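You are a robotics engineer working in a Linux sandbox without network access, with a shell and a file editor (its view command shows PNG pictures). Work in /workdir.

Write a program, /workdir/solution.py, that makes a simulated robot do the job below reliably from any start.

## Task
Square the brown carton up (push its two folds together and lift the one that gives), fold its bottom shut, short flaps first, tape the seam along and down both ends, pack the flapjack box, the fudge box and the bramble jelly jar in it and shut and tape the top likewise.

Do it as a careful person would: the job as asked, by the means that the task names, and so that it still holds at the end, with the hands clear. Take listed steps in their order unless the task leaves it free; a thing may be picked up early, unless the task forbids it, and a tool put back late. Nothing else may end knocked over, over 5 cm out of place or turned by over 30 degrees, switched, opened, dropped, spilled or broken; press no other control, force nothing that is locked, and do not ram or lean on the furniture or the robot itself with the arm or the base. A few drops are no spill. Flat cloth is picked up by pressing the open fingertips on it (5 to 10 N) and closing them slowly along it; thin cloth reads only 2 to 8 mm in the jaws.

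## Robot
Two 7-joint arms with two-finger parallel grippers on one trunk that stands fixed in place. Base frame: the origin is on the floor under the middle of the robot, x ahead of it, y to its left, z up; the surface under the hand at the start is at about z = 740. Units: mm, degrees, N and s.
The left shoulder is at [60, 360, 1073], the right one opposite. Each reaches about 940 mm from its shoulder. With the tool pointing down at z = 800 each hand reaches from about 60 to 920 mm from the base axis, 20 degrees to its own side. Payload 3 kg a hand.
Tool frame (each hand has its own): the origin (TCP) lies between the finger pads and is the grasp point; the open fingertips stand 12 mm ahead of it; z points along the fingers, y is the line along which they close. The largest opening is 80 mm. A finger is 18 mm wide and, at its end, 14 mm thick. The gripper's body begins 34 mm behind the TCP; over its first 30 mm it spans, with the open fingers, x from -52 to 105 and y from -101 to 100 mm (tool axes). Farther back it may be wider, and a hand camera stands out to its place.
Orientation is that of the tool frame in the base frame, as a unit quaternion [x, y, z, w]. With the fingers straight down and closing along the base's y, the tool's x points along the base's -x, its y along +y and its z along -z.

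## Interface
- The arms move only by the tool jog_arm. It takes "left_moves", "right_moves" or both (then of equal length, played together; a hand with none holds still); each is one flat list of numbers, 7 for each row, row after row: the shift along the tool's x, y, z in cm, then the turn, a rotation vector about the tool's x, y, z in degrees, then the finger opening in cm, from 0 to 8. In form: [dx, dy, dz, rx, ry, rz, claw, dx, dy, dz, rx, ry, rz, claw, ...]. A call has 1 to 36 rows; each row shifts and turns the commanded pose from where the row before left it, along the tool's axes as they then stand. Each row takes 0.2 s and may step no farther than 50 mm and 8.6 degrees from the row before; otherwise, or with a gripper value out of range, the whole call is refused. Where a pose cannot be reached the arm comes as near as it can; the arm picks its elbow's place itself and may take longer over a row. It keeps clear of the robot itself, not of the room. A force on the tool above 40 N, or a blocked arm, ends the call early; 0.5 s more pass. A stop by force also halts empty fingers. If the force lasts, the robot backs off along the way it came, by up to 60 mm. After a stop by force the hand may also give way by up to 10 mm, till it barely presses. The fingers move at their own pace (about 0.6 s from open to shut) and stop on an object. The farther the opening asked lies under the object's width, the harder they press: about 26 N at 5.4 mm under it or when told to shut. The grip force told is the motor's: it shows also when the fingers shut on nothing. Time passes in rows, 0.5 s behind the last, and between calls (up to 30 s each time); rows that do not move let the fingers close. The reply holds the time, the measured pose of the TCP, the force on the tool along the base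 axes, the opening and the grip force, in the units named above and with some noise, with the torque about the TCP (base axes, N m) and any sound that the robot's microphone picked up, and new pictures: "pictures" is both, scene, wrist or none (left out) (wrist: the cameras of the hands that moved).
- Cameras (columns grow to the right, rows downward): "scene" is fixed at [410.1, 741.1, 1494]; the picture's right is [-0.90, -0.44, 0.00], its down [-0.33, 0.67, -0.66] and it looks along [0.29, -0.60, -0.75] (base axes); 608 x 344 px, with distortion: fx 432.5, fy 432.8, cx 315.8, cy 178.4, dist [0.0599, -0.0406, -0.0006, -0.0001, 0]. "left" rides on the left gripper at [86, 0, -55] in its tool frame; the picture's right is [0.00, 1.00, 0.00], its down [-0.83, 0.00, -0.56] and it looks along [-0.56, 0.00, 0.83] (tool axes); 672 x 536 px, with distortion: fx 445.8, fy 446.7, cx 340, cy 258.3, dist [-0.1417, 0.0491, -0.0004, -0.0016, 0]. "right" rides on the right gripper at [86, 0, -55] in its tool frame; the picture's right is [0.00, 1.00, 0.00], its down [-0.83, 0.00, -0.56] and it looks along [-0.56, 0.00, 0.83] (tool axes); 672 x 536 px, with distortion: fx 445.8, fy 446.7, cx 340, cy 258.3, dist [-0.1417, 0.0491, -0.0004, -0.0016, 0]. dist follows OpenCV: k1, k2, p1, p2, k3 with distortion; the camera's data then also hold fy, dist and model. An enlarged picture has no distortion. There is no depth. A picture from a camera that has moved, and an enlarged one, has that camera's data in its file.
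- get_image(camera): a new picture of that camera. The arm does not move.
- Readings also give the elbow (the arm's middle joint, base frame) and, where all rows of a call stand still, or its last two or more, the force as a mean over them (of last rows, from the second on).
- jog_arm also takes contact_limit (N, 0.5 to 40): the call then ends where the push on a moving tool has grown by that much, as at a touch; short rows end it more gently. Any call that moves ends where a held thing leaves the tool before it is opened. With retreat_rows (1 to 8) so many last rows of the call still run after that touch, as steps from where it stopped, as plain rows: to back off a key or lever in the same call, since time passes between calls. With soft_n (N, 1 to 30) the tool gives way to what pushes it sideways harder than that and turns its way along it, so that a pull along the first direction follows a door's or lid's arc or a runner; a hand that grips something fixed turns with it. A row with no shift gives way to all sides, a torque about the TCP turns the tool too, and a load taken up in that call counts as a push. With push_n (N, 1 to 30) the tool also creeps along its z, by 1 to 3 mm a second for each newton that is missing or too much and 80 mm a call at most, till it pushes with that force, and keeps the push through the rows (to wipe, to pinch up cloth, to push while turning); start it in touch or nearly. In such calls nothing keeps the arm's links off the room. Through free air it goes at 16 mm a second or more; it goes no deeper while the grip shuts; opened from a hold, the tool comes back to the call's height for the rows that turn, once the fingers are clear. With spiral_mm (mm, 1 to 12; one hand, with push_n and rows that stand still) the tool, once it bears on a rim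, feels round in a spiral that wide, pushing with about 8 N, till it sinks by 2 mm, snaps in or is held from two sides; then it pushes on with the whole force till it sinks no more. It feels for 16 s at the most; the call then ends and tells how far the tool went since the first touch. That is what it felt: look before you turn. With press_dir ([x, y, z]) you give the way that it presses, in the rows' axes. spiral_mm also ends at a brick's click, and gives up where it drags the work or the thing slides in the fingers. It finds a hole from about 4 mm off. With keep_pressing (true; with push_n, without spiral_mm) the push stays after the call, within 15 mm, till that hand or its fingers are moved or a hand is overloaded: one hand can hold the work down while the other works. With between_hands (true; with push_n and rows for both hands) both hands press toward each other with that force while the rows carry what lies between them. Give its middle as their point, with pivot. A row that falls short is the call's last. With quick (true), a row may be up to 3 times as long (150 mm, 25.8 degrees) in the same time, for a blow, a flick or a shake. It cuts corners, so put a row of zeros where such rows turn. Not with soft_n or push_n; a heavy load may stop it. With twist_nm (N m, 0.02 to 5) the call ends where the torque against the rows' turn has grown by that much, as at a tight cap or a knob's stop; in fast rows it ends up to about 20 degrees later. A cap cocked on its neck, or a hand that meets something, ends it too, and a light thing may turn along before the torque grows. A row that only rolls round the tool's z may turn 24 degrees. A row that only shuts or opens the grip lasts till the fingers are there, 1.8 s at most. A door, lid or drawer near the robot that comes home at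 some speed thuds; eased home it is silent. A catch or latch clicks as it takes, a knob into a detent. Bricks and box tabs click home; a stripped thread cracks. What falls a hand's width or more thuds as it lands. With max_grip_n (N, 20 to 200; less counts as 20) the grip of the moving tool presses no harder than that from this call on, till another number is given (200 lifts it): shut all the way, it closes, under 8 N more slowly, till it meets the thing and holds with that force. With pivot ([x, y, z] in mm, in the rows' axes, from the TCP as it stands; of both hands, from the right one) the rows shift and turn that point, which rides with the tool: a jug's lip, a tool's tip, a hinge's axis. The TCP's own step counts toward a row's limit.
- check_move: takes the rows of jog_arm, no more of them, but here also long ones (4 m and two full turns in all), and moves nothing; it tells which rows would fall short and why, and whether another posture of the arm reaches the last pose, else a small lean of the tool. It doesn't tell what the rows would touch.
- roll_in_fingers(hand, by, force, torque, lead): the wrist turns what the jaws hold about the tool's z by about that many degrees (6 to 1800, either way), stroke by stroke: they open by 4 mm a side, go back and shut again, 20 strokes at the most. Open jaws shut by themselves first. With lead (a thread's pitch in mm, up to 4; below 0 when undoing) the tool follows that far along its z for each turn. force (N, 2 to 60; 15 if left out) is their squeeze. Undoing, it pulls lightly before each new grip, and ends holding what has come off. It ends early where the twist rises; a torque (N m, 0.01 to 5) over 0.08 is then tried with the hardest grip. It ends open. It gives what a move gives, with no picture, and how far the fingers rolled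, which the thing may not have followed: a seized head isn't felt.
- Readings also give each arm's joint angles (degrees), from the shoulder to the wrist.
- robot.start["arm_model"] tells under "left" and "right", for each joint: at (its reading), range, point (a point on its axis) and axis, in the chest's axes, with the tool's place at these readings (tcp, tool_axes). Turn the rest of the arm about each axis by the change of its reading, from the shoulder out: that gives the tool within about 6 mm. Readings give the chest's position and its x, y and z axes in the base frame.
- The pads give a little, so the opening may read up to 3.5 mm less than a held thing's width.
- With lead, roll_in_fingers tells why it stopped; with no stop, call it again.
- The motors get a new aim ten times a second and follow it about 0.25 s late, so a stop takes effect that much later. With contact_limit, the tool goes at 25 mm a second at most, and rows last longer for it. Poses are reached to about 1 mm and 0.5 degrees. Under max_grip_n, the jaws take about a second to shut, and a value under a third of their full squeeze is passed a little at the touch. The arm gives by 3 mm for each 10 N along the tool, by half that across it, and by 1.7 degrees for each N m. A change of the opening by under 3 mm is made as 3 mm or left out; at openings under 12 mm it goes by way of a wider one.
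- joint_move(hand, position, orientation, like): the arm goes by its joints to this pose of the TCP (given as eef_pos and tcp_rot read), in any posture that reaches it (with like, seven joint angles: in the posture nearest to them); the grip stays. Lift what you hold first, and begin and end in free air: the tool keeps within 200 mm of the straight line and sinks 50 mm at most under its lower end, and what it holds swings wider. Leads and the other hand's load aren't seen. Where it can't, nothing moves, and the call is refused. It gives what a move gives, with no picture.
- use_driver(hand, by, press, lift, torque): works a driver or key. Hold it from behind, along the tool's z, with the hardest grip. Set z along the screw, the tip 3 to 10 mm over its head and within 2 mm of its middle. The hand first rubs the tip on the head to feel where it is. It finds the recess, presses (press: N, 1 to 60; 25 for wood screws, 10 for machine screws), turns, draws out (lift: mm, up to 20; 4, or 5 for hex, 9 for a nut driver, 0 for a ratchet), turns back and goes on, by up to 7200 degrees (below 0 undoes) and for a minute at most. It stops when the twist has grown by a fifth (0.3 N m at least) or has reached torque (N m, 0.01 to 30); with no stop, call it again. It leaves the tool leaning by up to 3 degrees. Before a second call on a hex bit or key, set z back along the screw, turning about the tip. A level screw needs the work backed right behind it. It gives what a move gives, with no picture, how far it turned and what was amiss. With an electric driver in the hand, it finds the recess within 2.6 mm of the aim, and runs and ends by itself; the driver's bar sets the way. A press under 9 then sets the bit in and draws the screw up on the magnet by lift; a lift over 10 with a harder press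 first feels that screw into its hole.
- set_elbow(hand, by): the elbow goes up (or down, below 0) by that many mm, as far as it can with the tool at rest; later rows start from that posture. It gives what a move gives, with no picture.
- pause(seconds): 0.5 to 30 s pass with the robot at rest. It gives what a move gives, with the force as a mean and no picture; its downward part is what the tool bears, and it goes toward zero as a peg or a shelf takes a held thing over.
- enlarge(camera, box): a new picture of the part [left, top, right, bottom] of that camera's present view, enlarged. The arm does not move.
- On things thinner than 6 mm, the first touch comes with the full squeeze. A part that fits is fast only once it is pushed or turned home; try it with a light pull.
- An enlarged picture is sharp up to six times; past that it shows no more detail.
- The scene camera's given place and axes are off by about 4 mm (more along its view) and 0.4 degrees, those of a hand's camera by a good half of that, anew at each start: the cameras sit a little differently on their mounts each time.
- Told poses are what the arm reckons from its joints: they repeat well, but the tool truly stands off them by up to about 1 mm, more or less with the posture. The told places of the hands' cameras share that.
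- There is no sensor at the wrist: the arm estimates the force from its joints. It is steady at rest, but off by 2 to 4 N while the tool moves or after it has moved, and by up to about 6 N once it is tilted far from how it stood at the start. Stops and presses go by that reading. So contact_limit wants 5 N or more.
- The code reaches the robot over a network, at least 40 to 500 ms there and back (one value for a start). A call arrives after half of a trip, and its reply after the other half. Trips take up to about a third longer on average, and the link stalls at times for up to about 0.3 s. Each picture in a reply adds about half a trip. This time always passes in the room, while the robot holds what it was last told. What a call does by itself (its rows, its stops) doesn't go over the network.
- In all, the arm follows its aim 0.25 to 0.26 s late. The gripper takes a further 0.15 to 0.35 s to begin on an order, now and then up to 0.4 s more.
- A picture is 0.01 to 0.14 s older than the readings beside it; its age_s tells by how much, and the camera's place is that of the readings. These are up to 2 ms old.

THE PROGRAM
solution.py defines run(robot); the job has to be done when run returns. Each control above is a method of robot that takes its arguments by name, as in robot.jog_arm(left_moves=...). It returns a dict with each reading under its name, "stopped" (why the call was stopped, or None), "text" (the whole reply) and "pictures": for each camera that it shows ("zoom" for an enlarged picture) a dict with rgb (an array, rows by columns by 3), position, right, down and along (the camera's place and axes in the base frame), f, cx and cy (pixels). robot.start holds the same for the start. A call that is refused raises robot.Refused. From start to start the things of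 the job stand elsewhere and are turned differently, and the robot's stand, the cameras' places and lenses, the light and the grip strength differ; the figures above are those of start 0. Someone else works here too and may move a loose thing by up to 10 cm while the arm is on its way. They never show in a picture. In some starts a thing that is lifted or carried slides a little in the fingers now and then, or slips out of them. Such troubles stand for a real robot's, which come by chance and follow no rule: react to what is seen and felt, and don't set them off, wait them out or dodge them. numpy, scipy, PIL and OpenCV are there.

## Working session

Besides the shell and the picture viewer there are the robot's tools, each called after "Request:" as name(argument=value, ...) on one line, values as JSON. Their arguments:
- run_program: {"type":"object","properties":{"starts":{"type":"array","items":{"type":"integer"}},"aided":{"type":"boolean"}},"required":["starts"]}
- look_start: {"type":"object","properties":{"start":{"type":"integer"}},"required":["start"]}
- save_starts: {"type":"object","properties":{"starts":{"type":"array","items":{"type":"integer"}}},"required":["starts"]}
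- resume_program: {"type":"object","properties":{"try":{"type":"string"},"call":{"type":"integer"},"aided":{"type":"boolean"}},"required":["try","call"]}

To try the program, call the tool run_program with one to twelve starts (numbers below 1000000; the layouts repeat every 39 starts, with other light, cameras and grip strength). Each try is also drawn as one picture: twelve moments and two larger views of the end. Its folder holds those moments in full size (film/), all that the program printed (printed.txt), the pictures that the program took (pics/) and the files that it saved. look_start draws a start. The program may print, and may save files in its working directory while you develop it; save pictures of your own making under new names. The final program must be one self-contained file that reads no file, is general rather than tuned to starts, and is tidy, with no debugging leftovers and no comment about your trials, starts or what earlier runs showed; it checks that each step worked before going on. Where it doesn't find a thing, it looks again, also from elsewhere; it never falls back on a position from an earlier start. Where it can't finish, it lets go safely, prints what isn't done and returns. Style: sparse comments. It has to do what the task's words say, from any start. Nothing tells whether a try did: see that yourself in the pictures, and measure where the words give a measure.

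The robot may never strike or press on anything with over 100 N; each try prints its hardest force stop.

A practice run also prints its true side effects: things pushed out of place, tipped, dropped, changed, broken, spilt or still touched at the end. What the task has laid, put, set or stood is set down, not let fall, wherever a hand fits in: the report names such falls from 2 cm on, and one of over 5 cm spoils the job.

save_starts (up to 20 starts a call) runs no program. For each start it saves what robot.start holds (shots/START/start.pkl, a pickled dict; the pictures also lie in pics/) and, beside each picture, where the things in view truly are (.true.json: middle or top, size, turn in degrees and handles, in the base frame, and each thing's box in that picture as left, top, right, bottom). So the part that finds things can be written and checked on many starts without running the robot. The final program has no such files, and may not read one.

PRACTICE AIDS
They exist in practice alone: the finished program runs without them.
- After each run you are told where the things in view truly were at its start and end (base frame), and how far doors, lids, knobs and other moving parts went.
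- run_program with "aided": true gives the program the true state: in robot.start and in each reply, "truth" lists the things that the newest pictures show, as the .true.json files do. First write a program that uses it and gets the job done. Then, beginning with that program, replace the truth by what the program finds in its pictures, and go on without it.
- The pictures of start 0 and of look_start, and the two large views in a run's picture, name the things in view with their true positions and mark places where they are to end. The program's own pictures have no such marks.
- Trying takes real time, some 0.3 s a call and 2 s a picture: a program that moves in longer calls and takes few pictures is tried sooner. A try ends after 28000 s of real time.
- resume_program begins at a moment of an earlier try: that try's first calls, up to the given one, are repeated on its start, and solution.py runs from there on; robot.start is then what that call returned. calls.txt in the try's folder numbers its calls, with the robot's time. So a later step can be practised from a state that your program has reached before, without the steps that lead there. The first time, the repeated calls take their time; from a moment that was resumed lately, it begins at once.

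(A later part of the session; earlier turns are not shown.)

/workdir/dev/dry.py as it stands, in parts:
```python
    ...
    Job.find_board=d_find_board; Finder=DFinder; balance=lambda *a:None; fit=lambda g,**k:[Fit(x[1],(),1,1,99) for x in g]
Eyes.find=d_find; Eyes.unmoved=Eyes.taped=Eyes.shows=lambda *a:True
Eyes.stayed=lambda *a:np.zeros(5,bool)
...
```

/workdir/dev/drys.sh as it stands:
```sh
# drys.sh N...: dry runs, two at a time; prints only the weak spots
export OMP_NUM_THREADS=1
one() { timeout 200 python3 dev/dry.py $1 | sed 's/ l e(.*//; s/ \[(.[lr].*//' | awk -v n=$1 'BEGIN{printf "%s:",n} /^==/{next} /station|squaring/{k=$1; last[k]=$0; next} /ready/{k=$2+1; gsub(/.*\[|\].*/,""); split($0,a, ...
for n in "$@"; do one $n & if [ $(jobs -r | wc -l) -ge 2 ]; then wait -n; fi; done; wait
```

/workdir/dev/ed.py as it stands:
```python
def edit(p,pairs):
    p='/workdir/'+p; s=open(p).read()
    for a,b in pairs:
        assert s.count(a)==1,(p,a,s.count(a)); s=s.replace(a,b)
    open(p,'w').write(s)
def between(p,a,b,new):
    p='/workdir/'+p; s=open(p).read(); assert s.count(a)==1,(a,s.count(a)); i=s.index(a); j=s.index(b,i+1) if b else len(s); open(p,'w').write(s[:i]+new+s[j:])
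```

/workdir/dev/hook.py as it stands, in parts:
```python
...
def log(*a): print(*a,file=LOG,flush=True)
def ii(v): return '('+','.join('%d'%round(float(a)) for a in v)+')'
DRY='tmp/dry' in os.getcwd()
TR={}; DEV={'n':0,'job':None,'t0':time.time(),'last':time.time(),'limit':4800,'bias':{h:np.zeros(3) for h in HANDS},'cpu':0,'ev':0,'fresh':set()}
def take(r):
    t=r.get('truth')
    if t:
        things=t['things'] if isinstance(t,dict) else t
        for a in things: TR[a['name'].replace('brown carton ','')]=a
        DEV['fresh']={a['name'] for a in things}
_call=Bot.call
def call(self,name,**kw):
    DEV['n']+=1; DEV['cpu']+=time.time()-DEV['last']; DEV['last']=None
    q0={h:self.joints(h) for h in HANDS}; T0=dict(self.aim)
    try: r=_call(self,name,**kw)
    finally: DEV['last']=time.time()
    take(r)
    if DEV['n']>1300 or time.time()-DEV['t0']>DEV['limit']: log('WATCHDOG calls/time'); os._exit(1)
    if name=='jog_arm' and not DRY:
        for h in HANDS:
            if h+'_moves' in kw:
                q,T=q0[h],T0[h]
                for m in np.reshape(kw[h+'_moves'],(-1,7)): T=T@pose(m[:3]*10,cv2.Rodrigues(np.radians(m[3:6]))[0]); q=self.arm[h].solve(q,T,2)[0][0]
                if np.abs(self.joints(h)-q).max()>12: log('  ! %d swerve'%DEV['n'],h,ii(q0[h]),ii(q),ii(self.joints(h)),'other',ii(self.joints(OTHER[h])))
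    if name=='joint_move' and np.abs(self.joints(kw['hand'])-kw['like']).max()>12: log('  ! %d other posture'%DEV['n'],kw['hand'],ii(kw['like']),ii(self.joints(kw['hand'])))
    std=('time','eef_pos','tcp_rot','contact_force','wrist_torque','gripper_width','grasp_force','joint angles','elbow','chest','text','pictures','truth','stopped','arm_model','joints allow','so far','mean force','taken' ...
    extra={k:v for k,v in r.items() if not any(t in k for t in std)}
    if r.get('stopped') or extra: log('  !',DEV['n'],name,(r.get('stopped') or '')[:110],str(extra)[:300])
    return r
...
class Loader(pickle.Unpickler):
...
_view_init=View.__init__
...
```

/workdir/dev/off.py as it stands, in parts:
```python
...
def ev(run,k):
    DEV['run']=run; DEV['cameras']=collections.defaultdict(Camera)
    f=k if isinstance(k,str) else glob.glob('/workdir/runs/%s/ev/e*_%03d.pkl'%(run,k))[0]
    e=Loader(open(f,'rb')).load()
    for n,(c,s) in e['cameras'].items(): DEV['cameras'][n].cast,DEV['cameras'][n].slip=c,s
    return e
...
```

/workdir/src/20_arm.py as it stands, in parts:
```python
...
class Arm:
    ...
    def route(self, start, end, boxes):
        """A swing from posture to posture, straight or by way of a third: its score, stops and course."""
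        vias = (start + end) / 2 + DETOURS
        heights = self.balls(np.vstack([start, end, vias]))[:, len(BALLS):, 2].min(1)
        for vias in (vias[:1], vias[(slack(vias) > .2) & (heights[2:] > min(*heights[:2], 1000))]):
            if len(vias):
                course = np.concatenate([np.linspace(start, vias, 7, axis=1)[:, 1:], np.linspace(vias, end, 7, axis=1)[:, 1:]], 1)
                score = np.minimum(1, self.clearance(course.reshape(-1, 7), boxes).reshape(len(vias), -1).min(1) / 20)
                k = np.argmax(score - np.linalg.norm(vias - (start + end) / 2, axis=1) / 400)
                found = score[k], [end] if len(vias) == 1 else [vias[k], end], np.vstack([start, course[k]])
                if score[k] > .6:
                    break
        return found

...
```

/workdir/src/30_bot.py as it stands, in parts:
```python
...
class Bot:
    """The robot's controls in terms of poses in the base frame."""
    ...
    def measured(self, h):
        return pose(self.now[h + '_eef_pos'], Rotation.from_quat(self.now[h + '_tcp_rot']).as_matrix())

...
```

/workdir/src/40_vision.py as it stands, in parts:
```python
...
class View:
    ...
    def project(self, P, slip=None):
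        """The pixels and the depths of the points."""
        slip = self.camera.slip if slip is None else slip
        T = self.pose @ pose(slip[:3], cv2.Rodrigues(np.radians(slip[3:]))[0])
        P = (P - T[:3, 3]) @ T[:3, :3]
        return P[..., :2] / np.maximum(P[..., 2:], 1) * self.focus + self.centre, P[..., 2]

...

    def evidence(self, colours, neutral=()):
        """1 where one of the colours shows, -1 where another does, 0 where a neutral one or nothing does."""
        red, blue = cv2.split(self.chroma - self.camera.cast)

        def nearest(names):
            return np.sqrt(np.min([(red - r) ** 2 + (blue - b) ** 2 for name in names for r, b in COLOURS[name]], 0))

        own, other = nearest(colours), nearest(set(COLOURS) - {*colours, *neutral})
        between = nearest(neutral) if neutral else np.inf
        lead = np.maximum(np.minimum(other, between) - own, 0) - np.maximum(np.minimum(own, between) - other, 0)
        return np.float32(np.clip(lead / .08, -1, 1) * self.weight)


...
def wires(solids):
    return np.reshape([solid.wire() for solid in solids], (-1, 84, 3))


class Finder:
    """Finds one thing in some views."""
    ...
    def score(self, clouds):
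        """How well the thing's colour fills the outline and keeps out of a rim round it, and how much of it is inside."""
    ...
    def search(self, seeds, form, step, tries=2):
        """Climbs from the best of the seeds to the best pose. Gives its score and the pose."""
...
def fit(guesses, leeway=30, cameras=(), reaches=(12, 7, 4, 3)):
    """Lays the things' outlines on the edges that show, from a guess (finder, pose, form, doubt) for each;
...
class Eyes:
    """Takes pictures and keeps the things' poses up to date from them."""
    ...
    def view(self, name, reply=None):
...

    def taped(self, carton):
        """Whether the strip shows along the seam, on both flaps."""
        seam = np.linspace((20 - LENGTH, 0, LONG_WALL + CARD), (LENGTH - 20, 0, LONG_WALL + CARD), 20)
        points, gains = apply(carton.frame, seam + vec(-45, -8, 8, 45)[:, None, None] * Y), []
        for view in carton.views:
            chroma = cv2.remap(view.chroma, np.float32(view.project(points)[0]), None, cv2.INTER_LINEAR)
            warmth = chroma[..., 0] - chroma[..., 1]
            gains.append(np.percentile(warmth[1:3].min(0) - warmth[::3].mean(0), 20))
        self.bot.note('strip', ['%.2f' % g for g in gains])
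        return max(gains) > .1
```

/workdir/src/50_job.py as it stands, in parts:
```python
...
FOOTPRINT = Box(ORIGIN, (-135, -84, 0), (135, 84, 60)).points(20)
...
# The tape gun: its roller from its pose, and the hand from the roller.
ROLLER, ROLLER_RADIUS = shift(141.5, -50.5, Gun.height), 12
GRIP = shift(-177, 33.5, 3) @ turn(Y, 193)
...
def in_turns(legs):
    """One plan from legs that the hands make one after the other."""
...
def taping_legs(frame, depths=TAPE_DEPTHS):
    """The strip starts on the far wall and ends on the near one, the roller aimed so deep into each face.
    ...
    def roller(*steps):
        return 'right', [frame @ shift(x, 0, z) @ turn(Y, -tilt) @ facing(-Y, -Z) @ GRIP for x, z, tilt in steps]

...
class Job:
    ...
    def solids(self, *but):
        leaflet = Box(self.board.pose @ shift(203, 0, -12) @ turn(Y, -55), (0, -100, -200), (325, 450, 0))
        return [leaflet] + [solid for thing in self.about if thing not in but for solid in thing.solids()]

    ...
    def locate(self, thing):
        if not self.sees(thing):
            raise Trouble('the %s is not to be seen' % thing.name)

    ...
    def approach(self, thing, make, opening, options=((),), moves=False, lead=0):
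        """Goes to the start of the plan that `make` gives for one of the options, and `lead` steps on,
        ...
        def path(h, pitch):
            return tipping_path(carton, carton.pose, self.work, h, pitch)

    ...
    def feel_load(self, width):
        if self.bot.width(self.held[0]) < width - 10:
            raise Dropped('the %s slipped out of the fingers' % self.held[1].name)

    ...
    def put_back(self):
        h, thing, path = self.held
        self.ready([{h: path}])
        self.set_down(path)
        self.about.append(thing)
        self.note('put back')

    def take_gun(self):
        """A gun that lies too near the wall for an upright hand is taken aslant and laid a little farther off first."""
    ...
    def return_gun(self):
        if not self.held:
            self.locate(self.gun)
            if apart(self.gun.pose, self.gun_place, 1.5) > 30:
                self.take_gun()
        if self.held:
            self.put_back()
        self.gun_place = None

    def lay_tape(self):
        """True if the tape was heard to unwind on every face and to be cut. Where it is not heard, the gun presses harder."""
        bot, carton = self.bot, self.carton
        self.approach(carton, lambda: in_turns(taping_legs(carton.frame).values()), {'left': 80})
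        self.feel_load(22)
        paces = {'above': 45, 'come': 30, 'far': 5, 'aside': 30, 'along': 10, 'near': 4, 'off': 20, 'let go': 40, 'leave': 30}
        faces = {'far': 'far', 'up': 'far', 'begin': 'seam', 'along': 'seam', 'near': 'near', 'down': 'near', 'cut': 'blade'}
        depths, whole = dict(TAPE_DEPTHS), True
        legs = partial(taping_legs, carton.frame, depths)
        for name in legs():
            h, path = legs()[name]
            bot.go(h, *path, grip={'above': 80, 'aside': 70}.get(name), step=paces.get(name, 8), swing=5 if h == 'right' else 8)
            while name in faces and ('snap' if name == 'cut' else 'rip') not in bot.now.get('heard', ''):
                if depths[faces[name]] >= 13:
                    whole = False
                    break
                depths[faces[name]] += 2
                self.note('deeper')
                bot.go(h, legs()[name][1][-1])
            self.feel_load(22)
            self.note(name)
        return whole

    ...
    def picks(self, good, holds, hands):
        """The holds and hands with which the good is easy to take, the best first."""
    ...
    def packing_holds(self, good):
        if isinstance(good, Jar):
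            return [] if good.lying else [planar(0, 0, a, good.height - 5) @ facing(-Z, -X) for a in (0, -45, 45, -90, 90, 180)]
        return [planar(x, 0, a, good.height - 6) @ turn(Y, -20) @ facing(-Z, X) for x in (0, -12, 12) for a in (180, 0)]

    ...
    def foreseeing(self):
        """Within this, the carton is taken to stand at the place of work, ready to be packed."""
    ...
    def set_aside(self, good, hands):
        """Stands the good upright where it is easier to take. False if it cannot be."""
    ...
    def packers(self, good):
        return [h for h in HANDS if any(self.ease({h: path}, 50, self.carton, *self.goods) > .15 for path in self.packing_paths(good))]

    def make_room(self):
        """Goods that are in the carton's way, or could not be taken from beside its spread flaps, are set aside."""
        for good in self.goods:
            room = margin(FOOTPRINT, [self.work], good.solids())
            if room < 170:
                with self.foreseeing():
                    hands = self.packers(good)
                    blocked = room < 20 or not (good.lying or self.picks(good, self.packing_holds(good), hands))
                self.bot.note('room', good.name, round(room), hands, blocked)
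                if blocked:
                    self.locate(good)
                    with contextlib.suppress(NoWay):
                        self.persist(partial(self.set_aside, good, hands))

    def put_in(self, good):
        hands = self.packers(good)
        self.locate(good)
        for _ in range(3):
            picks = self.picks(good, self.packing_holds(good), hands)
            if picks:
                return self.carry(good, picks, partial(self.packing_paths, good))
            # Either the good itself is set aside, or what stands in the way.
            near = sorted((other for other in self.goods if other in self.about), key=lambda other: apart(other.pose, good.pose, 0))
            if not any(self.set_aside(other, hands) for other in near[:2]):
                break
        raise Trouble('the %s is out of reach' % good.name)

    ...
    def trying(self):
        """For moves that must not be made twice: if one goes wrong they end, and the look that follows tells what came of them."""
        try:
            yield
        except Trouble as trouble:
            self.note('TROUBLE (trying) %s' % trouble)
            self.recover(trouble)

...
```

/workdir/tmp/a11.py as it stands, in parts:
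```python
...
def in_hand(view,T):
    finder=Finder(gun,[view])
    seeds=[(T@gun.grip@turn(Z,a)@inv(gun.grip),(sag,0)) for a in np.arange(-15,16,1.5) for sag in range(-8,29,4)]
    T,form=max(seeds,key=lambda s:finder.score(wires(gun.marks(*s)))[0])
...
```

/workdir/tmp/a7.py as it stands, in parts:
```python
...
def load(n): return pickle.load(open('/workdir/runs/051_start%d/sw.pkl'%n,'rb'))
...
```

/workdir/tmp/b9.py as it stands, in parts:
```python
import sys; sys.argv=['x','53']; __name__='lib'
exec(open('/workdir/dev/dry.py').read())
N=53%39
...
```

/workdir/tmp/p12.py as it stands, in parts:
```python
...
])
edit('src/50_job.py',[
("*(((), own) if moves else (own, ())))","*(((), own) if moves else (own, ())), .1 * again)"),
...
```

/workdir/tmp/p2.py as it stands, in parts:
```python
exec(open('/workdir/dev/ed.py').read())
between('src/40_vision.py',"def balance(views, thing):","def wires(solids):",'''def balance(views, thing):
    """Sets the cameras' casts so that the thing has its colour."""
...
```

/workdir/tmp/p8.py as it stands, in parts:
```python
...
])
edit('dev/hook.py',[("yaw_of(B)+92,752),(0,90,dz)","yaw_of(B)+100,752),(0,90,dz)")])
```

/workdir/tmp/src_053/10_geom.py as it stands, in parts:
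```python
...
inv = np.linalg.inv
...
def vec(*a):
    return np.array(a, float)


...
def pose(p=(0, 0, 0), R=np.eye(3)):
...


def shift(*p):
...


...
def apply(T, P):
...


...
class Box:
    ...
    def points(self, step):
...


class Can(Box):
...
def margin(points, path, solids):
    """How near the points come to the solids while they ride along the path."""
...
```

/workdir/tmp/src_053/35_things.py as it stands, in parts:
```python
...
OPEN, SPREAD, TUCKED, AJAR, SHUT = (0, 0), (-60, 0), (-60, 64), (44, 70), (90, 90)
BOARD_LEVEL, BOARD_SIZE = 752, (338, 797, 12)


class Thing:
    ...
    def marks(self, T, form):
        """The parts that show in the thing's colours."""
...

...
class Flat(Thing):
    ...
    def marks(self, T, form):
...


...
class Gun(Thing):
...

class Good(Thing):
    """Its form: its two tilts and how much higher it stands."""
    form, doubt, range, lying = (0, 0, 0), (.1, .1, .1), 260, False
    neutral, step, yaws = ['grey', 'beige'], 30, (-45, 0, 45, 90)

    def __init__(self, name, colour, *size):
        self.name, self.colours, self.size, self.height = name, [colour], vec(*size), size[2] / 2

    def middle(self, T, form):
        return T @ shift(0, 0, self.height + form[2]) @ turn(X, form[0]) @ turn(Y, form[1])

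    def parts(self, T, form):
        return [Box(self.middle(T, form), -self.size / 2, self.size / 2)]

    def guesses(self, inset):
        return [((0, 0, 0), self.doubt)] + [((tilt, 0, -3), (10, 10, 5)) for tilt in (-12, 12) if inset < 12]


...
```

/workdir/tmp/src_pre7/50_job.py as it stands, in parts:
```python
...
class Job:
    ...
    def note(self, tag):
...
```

```bash
cd /workdir; cat > tmp/p1.py <<'E'
import sys; sys.path.insert(0,'dev')
from ed import edit,between
s=open('src/50_job.py').read()
a=s.index("    def make_room(self):"); b=s.index("    def put_in(self, good):")
s=s[:a]+'''    def is_awkward(self, good):
        """Whether the good is in the carton's way, or could not be taken from beside its spread flaps."""
        room = margin(FOOTPRINT, [self.work], good.solids())
        self.bot.note('room', good.name, round(room))
        with self.foreseeing():
            return room < 20 or room < 170 and not (good.lying or self.picks(good, self.packing_holds(good), self.packers(good)))

    def make_room(self):
        for good in filter(self.is_awkward, self.goods):
            with self.foreseeing():
                hands = self.packers(good)
            for _ in range(3):
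                with self.trying():
                    self.locate(good)
                    self.set_aside(good, hands)
                    break

'''+s[b:]
open('src/50_job.py','w').write(s)
E
python3 tmp/p1.py; sed -i 's/off|WHY|slid 0|room\.\*False/off|WHY|slid 0|room/' dev/drys.sh; sh dev/build.sh; W=300 timeout 570 bash dev/drys.sh 14 21 22 23 31 38 29 18 12 7 25 5 9 33 34 0 28
```

```text
21: flapjack[ 0.0 ] fudge[ 0.0 ] pressed slid flapjack[ 0.0 ] fudge[ 0.0 ] bramble[ 0.0 0.0 ] (352,48s) | station (-104,100,0) 42 2 0.37 squaring -75 -15 (-120,115,0) () 15 1.00 0.70
14: pressed lift[ 0.12 ] squared[ gap94/36 ] slid pinned[ 0.14 ] flapjack[ 0.0 ] down[ 0.0 0.29 ] bramble[ 0.0 0.0 ] (330,65s) | station (-104,130,0) 42 4 0.37 squaring -20 -48 (-120,115,0) ('right',) 0 0.65 0.37
22: flapjack[ 0.0 ] fudge[ 0.0 0.0 0.0 ] pressed lift[ 0.11 ] slid flapjack[ 0.0 0.0 ] down[ 0.0 ] bramble[ 0.0 0.0 ] (352,68s) | station (-104,130,0) 42 3 0.38 squaring -20 -48 (-120,115,0) ('right',) 0 0.63 0.39
23: pressed slid bramble[ 0.06 ] flapjack[ 0.0 0.0 ] fudge[ 0.0 ] bramble[ 0.0 0.0 ] (350,57s) | station (-104,115,0) 42 0 0.33 squaring -75 -15 (-120,115,0) () 15 1.00 0.56
38: pressed lift[ 0.0 0.16 ] slid flapjack[ 0.0 0.0 ] fudge[ 0.0 ] bramble[ 0.0 0.0 ] (331,41s) | station (-104,100,0) 42 1 0.28 squaring -75 -33 (-104,100,0) () 15 1.00 0.69
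31: fudge[ 0.0 ] bramble[ 0.0 0.0 0.0 ] pressed[ 0.0 0.0 ] pressed slid flapjack[ 0.0 0.28 ] fudge[ 0.0 ] bramble[ 0.0 0.0 ] (353,66s) | station (-104,115,0) 42 0 0.40 squaring -20 -48 (-120,115,0) ('right',) 0 0.58 0.53
18: lift[ 0.26 ] short[ 0.28 ] (300,20s) | station (-60,10,0) -18 0 0.66 squaring 0 -18 (-60,10,0) ('left',) 0 0.59 0.59
29: pressed (311,47s) | station (-60,10,0) -18 0 0.46 squaring 0 -33 (-60,10,0) ('left',) 0 1.00 1.00
7: hold[ 0.13 ] (301,26s) | station (-60,10,0) -18 4 0.57 squaring -32 -42 (-60,10,0) () 0 0.67 0.67
12: pressed squeezed[ 0.07 0.07 ] (297,41s) | station (-60,10,0) -12 14 0.41 squaring 24 -18 (-60,10,0) () 0 1.00 1.00
25: pressed hold[ 0.11 ] (294,31s) | station (-60,10,0) -18 4 0.44 squaring 0 -33 (-60,10,0) ('left',) 0 1.00 1.00
5: (284,41s) | station (-35,10,0) -18 1 0.40 squaring 0 -18 (-35,10,0) ('left',) 0 0.83 0.83
9: spread[ gap200/1 ] (283,40s) | station (-104,10,0) -12 22 0.66 squaring 0 -15 (-104,10,0) ('left',) 0 1.00 1.00
34: (282,17s) | station (-60,10,0) -18 1 0.66 squaring 6 -38 (-60,10,0) ('right',) 0 1.00 1.00
33: pressed hold[ gap214/13 ] (292,43s) | station (-35,10,0) -24 7 0.40 squaring -1 -33 (-35,10,0) ('left',) 0 1.00 1.00
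0: slid (294,33s) | station (-35,10,0) -18 1 0.40 squaring 1 -15 (-35,10,0) ('left',) 0 1.00 1.00
28: pressed slid hold[ 0.22 ] (304,43s) | station (-60,10,0) 6 21 0.66 squaring -1 -33 (-60,10,0) ('left',) 0 1.00 1.00
```

```bash
cd /workdir; for n in 12 14 7; do echo = $n; grep -v "squaring.*0.00$" tmp/dry_start$n/log.txt | grep -v heard | sed 's/ l e(.*//' | grep -B3 -A1 "ready.*\[0\.[01][0-9]*[],]" | grep -v "0\.[3-9][0-9]*\]\|1.0\]" | cut -c1-200 | head -30; done
```

```text
= 12
17 18s pressed
    squaring 24 -18 (-60,10,0) () 0 1.00 1.00
--
132 253s taped
== 9 tip_over call 132 real 29 cpu 28
    ready 0 [0.07, 0.06] [('l',), ('r', '(-44,-59,71,165,143,93,15)')]
  WHY freedom 6.61
--
  WHY gap (332,285,229,229,229,229,229,229,229,229,229,229,229,229,257,301,341)
    ready 0 [0.07, 0.06] [('r', '(-44,-59,71,165,143,93,15)'), ('l',)]
140 266s squeezed
= 14
== 0 survey call 0 real 0 cpu 0
--
    squaring -20 0 (-120,115,0) () 0 1.07 0.37
    squaring -20 -48 (-104,130,0) ('right',) 0 0.65 0.37
    squaring -20 -48 (-120,115,0) ('right',) 0 0.65 0.37
33 37s pressed
--
    squaring -20 0 (-120,115,0) () 0 1.07 0.37
    squaring -20 -48 (-104,130,0) ('right',) 0 0.65 0.37
    squaring -20 -48 (-120,115,0) ('right',) 0 0.65 0.37
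    ready 0 [0.12] [('l', '(28,57,30,68,-34,47,-72)'), ('r', '(3,-14,-21,121,-8,84,-67)', '(86,63,-91,165,60,55,-111)')]
46 57s lift
--
106 189s rest
== 7 fold_long_flaps call 106 real 40 cpu 39
    ready 0 [0.14] [('l',), ('r',)]
111 196s pinned
--
201 368s spread
== 13 pack call 201 real 52 cpu 50
    ready 0 [0.0] None
  WHY freedom 1.35
--
231 414s fudge box 48.0 0.0
    ready 0 [0.0, 0.0] None
  WHY freedom 24.67
  WHY left no posture
    ready 1 [0.0, 0.29] [('l',)]
237 426s down
240 430s placed
= 7
== 0 survey call 0 real 0 cpu 0
--
268 466s tape gun 22.0 0.0
    ready 0 [0.13] [('r', '(-132,-34,136,106,137,88,71)'), ('l', '(130,-50,-84,140,-86,57,80)')]
273 474s hold
```

```bash
cd /workdir; grep -A14 "^== 9" tmp/dry_start12/log.txt | cut -c1-330; grep -B12 "57s lift" tmp/dry_start14/log.txt | grep -v squaring | cut -c1-250; grep "station" tmp/dry_start12/log.txt
```

```text
== 9 tip_over call 132 real 29 cpu 28
    ready 0 [0.07, 0.06] [('l',), ('r', '(-44,-59,71,165,143,93,15)')]
  WHY freedom 6.61
  WHY left 1.00 (-2,-1,-5,142,81,90,-26) clear (76,76,76,76,76,76,76,76,76,76,76,76,76,76,76,76,76) slack (80,78,75,75,77,79,81,84,86,85,77,68,59,60,60,58,47) q4 (142,139,140,141,141,140,138,135,132,128,125,120,116,116,115,115,114) miss (0,0,0,0,0,0,0,0,0,0,0,0,0,0,0,0,0)
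  WHY ways [('0.90', 0), ('1.00', 1), ('1.00', 1), ('0.33', 1), ('1.00', 1), ('1.00', 2), ('1.00', 1), ('1.00', 1), ('1.00', 1), ('1.00', 1), ('1.00', 1)]
  WHY    now (-111,56,138,151,-33,65,-6) clear now 76 at start 76
  WHY right 0.37 (137,54,-111,165,140,90,12) clear (30,59,59,61,64,66,66,65,60,54,49,45,45,45,45,37,17) slack (24,10,7,8,17,24,30,36,40,43,45,45,41,41,42,41,31) q4 (165,158,155,155,155,153,151,149,147,144,141,138,135,135,136,139,140) miss (0,0,0,0,0,0,0,0,0,0,0,0,0,0,0,0,0)
  WHY ways [('0.14', 2), ('0.12', 2), ('0.10', 2), ('0.07', 1), ('0.00', 2)]
  WHY    now (-20,-46,45,143,43,66,-52) clear now 76 at start 29
  WHY gap (332,285,229,229,229,229,229,229,229,229,229,229,229,229,257,301,341)
    ready 0 [1.0] [('l',)]
    ready 4 [-14.26, -13.05, -1.26, -1.33, 1.0] [('r',)]
    ready 0 [0.07, 0.06] [('r', '(-44,-59,71,165,143,93,15)'), ('l',)]
140 266s squeezed l e(0,0,0) F(0,0,0) r e(0,0,0) F(0,0,0) | br(18,61,2) ba(26,-99,11) -87.0 0 lw=2
141 271s turned l e(0,0,0) F(0,0,0) r e(0,0,0) F(0,0,0) | br(18,61,2) ba(26,-99,11) -87.0 0 lw=2
    ready 0 [0.12] [('l', '(28,57,30,68,-34,47,-72)'), ('r', '(3,-14,-21,121,-8,84,-67)', '(86,63,-91,165,60,55,-111)')]
46 57s lift l e(0,0,0) F(0,0,0) r e(0,0,0) F(0,0,0) | br(0,100,2) ba(-1,-60,11) -135.0 0 lw=2
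== 1 choose_station call 12 real 1 cpu 1
    station (-35,10,0) -18 0 0.01
    station (-35,40,0) -18 7 0.24
    station (-60,10,0) -12 14 0.41
```

```bash
cd /workdir; sed -i 's/min(\*heights\[:2\], 1000)/min(*heights[:2], 900)/' src/20_arm.py; sh dev/build.sh; W=300 timeout 570 bash dev/drys.sh 12 14; grep -A8 "^== 9" tmp/dry_start12/log.txt | cut -c1-200; grep -A2 "^== 9" runs/055_start51/log.txt | cut -c1-200; grep station runs/055_start51/log.txt
```

```text
12: pressed squeezed[ 0.07 0.07 ] (297,31s) | station (-60,10,0) -12 14 0.41 squaring 24 -18 (-60,10,0) () 0 1.00 1.00
14: pressed lift[ 0.12 ] squared[ gap94/36 ] slid flapjack[ 0.0 ] down[ 0.0 0.29 ] bramble[ 0.0 0.0 ] (332,38s) | station (-104,130,0) 42 4 0.37 squaring -20 -48 (-120,115,0) ('right',) 0 0.65 0.37
== 9 tip_over call 132 real 20 cpu 20
    ready 0 [0.07, 0.06] [('l',), ('r', '(-44,-59,71,165,143,93,15)')]
  WHY freedom 6.61
  WHY left 1.00 (-2,-1,-5,142,81,90,-26) clear (76,76,76,76,76,76,76,76,76,76,76,76,76,76,76,76,76) slack (80,78,75,75,77,79,81,84,86,85,77,68,59,60,60,58,47) q4 (142,139,140,141,141,140,138,135,132,1
  WHY ways [('0.90', 0), ('1.00', 1), ('1.00', 1), ('0.33', 1), ('1.00', 1), ('1.00', 2), ('1.00', 1), ('1.00', 1), ('1.00', 1), ('1.00', 1), ('1.00', 1)]
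  WHY    now (-111,56,138,151,-33,65,-6) clear now 76 at start 76
  WHY right 0.37 (137,54,-111,165,140,90,12) clear (30,59,59,61,64,66,66,65,60,54,49,45,45,45,45,37,17) slack (24,10,7,8,17,24,30,36,40,43,45,45,41,41,42,41,31) q4 (165,158,155,155,155,153,151,149,147
  WHY ways [('0.14', 2), ('0.12', 2), ('0.10', 2), ('0.07', 1), ('0.00', 2)]
  WHY    now (-20,-46,45,143,43,66,-52) clear now 76 at start 29
== 9 tip_over call 146 real 1016 cpu 209
    ready 0 [0.33, 0.1] [('l',), ('r', '(-46,-57,70,164,141,93,14)')]
    astray 31
== 1 choose_station call 12 real 131 cpu 10
    station (-35,40,0) -18 5 0.16
    station (-60,10,0) -12 14 0.35
```

```bash
cd /workdir; cat > tmp/c9.py <<'E'
exec(open('/workdir/dev/off.py').read())
import re
def handle_outline(view):
    ev_=view.evidence(['navy'])
    band=(ev_[:,190:-190]>0).astype(np.uint8)
    band=cv2.morphologyEx(band,cv2.MORPH_CLOSE,np.ones((9,9),np.uint8))
    band=cv2.morphologyEx(band,cv2.MORPH_OPEN,np.ones((31,31),np.uint8))
    rows=band[40:200]; return vec(np.median(rows.argmax(1)),np.median(rows[:,::-1].argmax(1)),np.median(band[::-1,140:190].argmax(0)))
for n in (96,51,60,62):
    run='056_start%d'%n; e=ev(run,6); out=[]
    for l in open('/workdir/runs/%s/log.txt'%run):
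        if 'dtilt' in l:
            k,_,tag=l.split()[:3]
            p,hidden=Loader(open('/workdir/runs/%s/ev/v%03d_right.pkl'%(run,int(k)),'rb')).load(); p['rgb']=cv2.imdecode(p.pop('png'),1)
            v=View.__new__(View); _view_init(v,p,DEV['cameras']['right'],[])
            o=handle_outline(v)
            if tag=='gripped': ref=o; out.append('\n'+ii(o))
            else: out.append(ii(o-ref))
    print(n,' '.join(out))
E
python3 tmp/c9.py
```

```text
96 
(92,86,13) (4,1,0) (-1,9,66) (1,14,111) (-1,8,62) (-2,6,37) (-1,2,0) (-1,2,0) (-1,5,30) (1,9,80) 
(92,85,13) (4,2,0) (-1,10,71) (2,15,99) (-1,9,70) (-2,7,32) (-1,3,0) (-1,3,0) (-1,6,34) (1,11,83) 
(92,87,13) (4,1,0) (0,9,68) (2,13,108) (0,8,74) (-1,5,33) (0,2,0) (0,2,0) (0,5,0) (1,9,80) 
(92,86,13)
51 
(93,95,30) (1,2,-1) (2,9,68) (24,12,134) (2,7,72) (2,6,38) (-1,1,-1) (0,1,-2) (2,6,40) (5,10,121) 
(93,96,31) (2,2,-1) (2,9,74) (25,12,145) (2,8,72) (2,5,37) (0,1,-1) (1,0,-2) (2,5,39) (5,10,119) 
(93,95,29) (1,2,-1) (2,10,85) (24,13,147) (2,8,74) (2,5,37) (0,1,-1) (0,1,-1) (2,5,36) (5,10,124) 
(93,96,31) (2,1,-1) (3,9,84) (24,11,168) (2,7,73) (2,5,37) (0,1,-1) (1,1,-2) (0,5,34) (5,10,113)
60 
(88,104,31) (2,3,0) 
(87,104,29) (2,3,0) 
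(89,104,30) (1,3,0) 
(87,104,27) (2,2,1)
62 
(101,81,50) (6,3,-32) 
(101,80,24) (4,3,-6) 
(101,81,28) 
(115,80,59) (-7,3,-39)
```

```bash
cd /workdir; cat > tmp/p1.py <<'E'
import sys; sys.path.insert(0,'dev')
from ed import edit
edit('src/35_things.py',[("""class Good(Thing):
""","""class Roller(Thing):
    \"\"\"The tape round the gun's roller. Its form: its shift along its axis.\"\"\"
    colours = ['orange']

    def parts(self, T, form):
        return [Can(T, ROLLER_RADIUS, form[0] - 24, form[0] + 24)]


class Good(Thing):
"""),("""BOARD_LEVEL, BOARD_SIZE = 752, (338, 797, 12)
""","""BOARD_LEVEL, BOARD_SIZE = 752, (338, 797, 12)
ROLLER_RADIUS = 12
""")])
edit('src/50_job.py',[("ROLLER, ROLLER_RADIUS = shift(141.5, -50.5, Gun.height), 12","ROLLER = shift(141.5, -50.5, Gun.height)")])
E
python3 tmp/p1.py; cat > tmp/c9.py <<'E'
exec(open('/workdir/dev/off.py').read())
import re
for f in sorted(glob.glob('/workdir/runs/05[25]_*/log.txt')):
    L=open(f).read().splitlines(); run=f.split('/')[-2]
    for i,l in enumerate(L):
        if re.match(r'\d+ \d+s hold',l):
            k=int(re.search(r' e(\d+) ',[x for x in L[:i] if 'confirm carton' in x][-1]).group(1))
            try: e=ev(run,k)
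            except Exception as x: print(run,x); continue
            fr=e['thing'].frame; v=e['args'][0][0]
            T=taping_legs(fr)['come'][1][0]@inv(GRIP)
            f_,=fit([(Finder(Roller(),[v]),T,(0,),(6,))],leeway=6,reaches=(14,7,4))
            print(run,k,apply(inv(T),f_.pose[:3,3])[:2],f_.form,'%.1f %.2f %d'%f_[2:], 'score',ii(Finder(Roller(),[v]).score(wires(Roller().marks(T,(0,))))))
E
python3 tmp/c9.py
```

```text
052_start42 25 [1.  0.4] [0.] 5.8 0.54 13 score (119,204)
052_start42 58 [ 0.3 -0.1] [-0.] 5.8 0.50 12 score (135,208)
052_start46 22 [-0.4 -0.1] [-0.] 5.8 0.42 10 score (19,172)
052_start46 60 [2.9 0.5] [0.] 5.8 0.50 12 score (143,220)
052_start57 24 [1.  0.1] [0.] 5.8 0.50 12 score (126,193)
052_start57 62 [0.9 0.2] [0.] 5.8 0.50 12 score (108,201)
052_start62 30 [ 0.8 -0. ] [-0.] 5.8 0.50 12 score (60,156)
052_start62 33 [-0.4 -0.4] [-0.] 5.8 0.54 13 score (65,161)
052_start62 36 [ 0.7 -0. ] [-0.] 5.8 0.50 12 score (65,160)
052_start73 22 [0.9 0.4] [-0.] 5.8 0.54 13 score (125,201)
052_start73 55 [ 0.4 -0.2] [0.] 5.8 0.50 12 score (124,199)
052_start77 29 [-0.5 -0.6] [0.] 5.7 0.54 13 score (61,152)
052_start77 32 [-1.7 -0.9] [-0.] 5.8 0.54 13 score (29,155)
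052_start77 35 [-1.3 -0.7] [0.] 5.8 0.50 12 score (53,160)
055_start44 22 [0.6 0.3] [-0.] 5.8 0.54 13 score (113,185)
055_start44 55 [1.8 0.1] [-0.] 5.8 0.50 12 score (131,199)
055_start51 26 [ 0.  -0.1] [0.] 5.8 0.50 12 score (127,199)
055_start53 27 [-1.1 -0.4] [0.] 5.8 0.50 12 score (-25,122)
055_start60 39 [-0.5 -0.2] [0.] 5.8 0.50 12 score (75,159)
055_start62 30 [ 0.2 -0.3] [-0.] 5.8 0.50 12 score (77,166)
055_start62 35 [1.1 0.1] [-0.] 5.8 0.50 12 score (74,165)
055_start68 24 [-0.7 -0.5] [0.] 5.8 0.50 12 score (116,190)
055_start70 36 [0.8 0.3] [-0.] 5.8 0.54 13 score (25,139)
055_start70 69 [-0.3 -0.1] [-0.] 5.8 0.54 13 score (-11,117)
055_start77 31 [-0.1 -0.4] [-0.] 5.8 0.50 12 score (89,163)
055_start77 64 [ 0.2 -0.4] [0.] 5.8 0.54 13 score (53,145)
055_start96 24 [ 0.7 -0.1] [0.] 5.8 0.50 12 score (129,202)
055_start96 66 [0.9 0.2] [-0.] 5.8 0.42 10 score (21,167)
```

```bash
cd /workdir; python3 - <<'E'
s=open('tmp/c9.py').read()
a=s.index("            f_,=fit")
s=s[:a]+'''            evidence=v.evidence(['orange'])
            xs,zs=np.arange(-4,40),np.arange(-60,61)
            grid=np.stack(np.meshgrid(xs,0,zs,indexing='ij'),-1)[:,0]
            m=cv2.remap(evidence,np.float32(v.project(apply(T,grid))[0]),None,cv2.INTER_LINEAR)
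            prof=m[:10].mean(0); k=np.convolve(prof,np.r_[-np.ones(8),np.ones(49),-np.ones(8)],'same').argmax()
            tip=np.cumsum(m[:,max(k-15,0):k+15].mean(1)).argmax()
            print(run,'lat',zs[k],'tip',xs[tip],'%.2f'%prof[k-20:k+20].mean())
'''
open('tmp/c9.py','w').write(s)
E
python3 tmp/c9.py | tr '\n' ';'
```

```text
052_start42 lat 2 tip 13 1.00;052_start42 lat 1 tip 12 1.00;052_start46 lat -8 tip 11 1.00;052_start46 lat 1 tip 15 1.00;052_start57 lat 0 tip 13 1.00;052_start57 lat 3 tip 13 1.00;052_start62 lat 1 tip 13 0.19;052_start62 lat -1 tip 11 0.48;052_start62 lat 1 tip 12 0.29;052_start73 lat 2 tip 13 1.00;052_start73 lat 0 tip 12 1.00;052_start77 lat 1 tip 11 0.48;052_start77 lat 1 tip 10 0.46;052_start77 lat 0 tip 10 0.55;055_start44 lat -2 tip 12 1.00;055_start44 lat 0 tip 14 1.00;055_start51 lat -1 tip 12 1.00;055_start53 lat 1 tip 10 -0.39;055_start60 lat -1 tip 11 0.53;055_start62 lat 0 tip 12 0.48;055_start62 lat 0 tip 13 0.31;055_start68 lat -1 tip 12 1.00;055_start70 lat 1 tip 12 -0.34;055_start70 lat -1 tip 11 -0.45;055_start77 lat 0 tip 11 0.74;055_start77 lat 1 tip 11 0.21;055_start96 lat 0 tip 13 1.00;055_start96 lat -8 tip 12 1.00;
```

```bash
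cd /workdir; cat > tmp/p1.py <<'E'
import sys; sys.path.insert(0,'dev')
from ed import edit
s=open('src/35_things.py').read()
a=s.index("class Roller(Thing)"); b=s.index("class Good(Thing)")
open('src/35_things.py','w').write(s[:a]+s[b:])
edit('src/40_vision.py',[("""            chroma = cv2.remap(view.chroma, np.float32(view.project(points)[0]), None, cv2.INTER_LINEAR)
            warmth = chroma[..., 0] - chroma[..., 1]
""","""            warmth = view.warmth(points)
"""),("""    def evidence(self, colours, neutral=()):
""","""    def warmth(self, grid):
        \"\"\"How much more red than blue shows at a grid of points.\"\"\"
        return cv2.remap(self.chroma, np.float32(self.project(grid)[0]), None, cv2.INTER_LINEAR) @ (1, -1)

    def evidence(self, colours, neutral=()):
"""),("""    def taped(self, carton):
""","""    def shows_roller(self, T, view):
        \"\"\"Whether the tape round the gun's roller shows at that pose.\"\"\"
        out, across = np.arange(-4, 30), np.arange(-60, 61)
        warmth = view.warmth(apply(T, out[:, None, None] * X + across[:, None] * Z))
        aside = across[np.correlate(warmth[:10].mean(0), np.repeat([-3, 1, -3], [8, 48, 8]), 'valid').argmax() + 32]
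        ahead = out[np.correlate(warmth[:, 45:75].mean(1), np.repeat([1, -1], 4), 'valid').argmax() + 4] - ROLLER_RADIUS
        self.bot.note('roller', aside, ahead)
        return max(abs(aside), abs(ahead)) < 6

    def taped(self, carton):
""")])
edit('src/50_job.py',[("""    def lay_tape(self):
        \"\"\"True if the tape was heard to unwind on every face and to be cut. Where it is not heard, the gun presses harder.\"\"\"
        bot, carton = self.bot, self.carton
        self.approach(carton, lambda: in_turns(taping_legs(carton.frame).values()), {'left': 80})
        self.feel_load(22)
""","""    def bring_gun(self):
        \"\"\"A gun that has slid in the fingers is taken anew.\"\"\"
        for last in (False, False, True):
            self.take_gun()
            self.approach(self.carton, lambda: in_turns(taping_legs(self.carton.frame).values()), {'left': 80})
            self.feel_load(22)
            if last or self.eyes.shows_roller(self.bot.measured('right') @ inv(GRIP), self.eyes.view('left')):
                return
            self.put_back()

    def lay_tape(self):
        \"\"\"True if the tape was heard to unwind on every face and to be cut. Where it is not heard, the gun presses harder.\"\"\"
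        bot, carton = self.bot, self.carton
"""),("""            self.take_gun()
            self.laid = self.lay_tape()
""","""            self.bring_gun()
            self.laid = self.lay_tape()
""")])
edit('dev/dry.py',[("Eyes.unmoved=Eyes.taped=Eyes.shows=","Eyes.unmoved=Eyes.taped=Eyes.shows=Eyes.shows_roller=")])
edit('dev/hook.py',[("""    take(r)
    if DEV['n']>1300""","""    take(r); in_hand(self,name)
    if DEV['n']>1300"""),("""_call=Bot.call
""","""def in_hand(b,name):
    j=DEV['job']
    if DRY or not j or not j.held or not TR: DEV['ih']=None; return
    h,th,_=j.held; t=[v for k,v in TR.items() if k.endswith(th.name)]
    if not t or not any(n.endswith(th.name) for n in DEV['fresh']): return
    P=np.array([apply(inv(b.measured(h)),p) for p in [t[0]['centre']]+list(t[0].get('handles',[]))[:1]])
    if DEV.get('ih') is None or DEV['ih'].shape!=P.shape: DEV['ih']=P
    elif np.abs(P-DEV['ih']).max()>4: log('  ! %d SLID'%DEV['n'],th.name,[ii(p) for p in P-DEV['ih']]); DEV['ih']=P
_call=Bot.call
""")])
E
python3 tmp/p1.py; python3 - <<'E'
s=open('/workdir/tmp/c9.py').read()
a=s.index("            evidence=v.ev")
s=s[:a]+'''            ey=Eyes(FB(),None); print(run[-2:],ey.shows_roller(T,v),*ey.bot.notes)
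'''
open('/workdir/tmp/c9.py','w').write(s)
E
python3 tmp/c9.py | tr '\n' ';'
```

```text
42 True roller 3 2;42 True roller 2 1;46 False roller -8 1;46 True roller 2 4;57 True roller 1 2;57 True roller 3 2;62 True roller 1 2;62 True roller -1 0;62 True roller 1 1;73 True roller 3 2;73 True roller 0 1;77 True roller 2 0;77 True roller 1 -1;77 True roller 0 -1;44 True roller -1 2;44 True roller 0 3;51 True roller 0 1;53 True roller 1 0;60 True roller 0 0;62 True roller 0 1;62 True roller 0 2;68 True roller -1 0;70 True roller 2 2;70 True roller -1 0;77 True roller 1 1;77 True roller 1 1;96 True roller 0 2;96 False roller -7 2;
```

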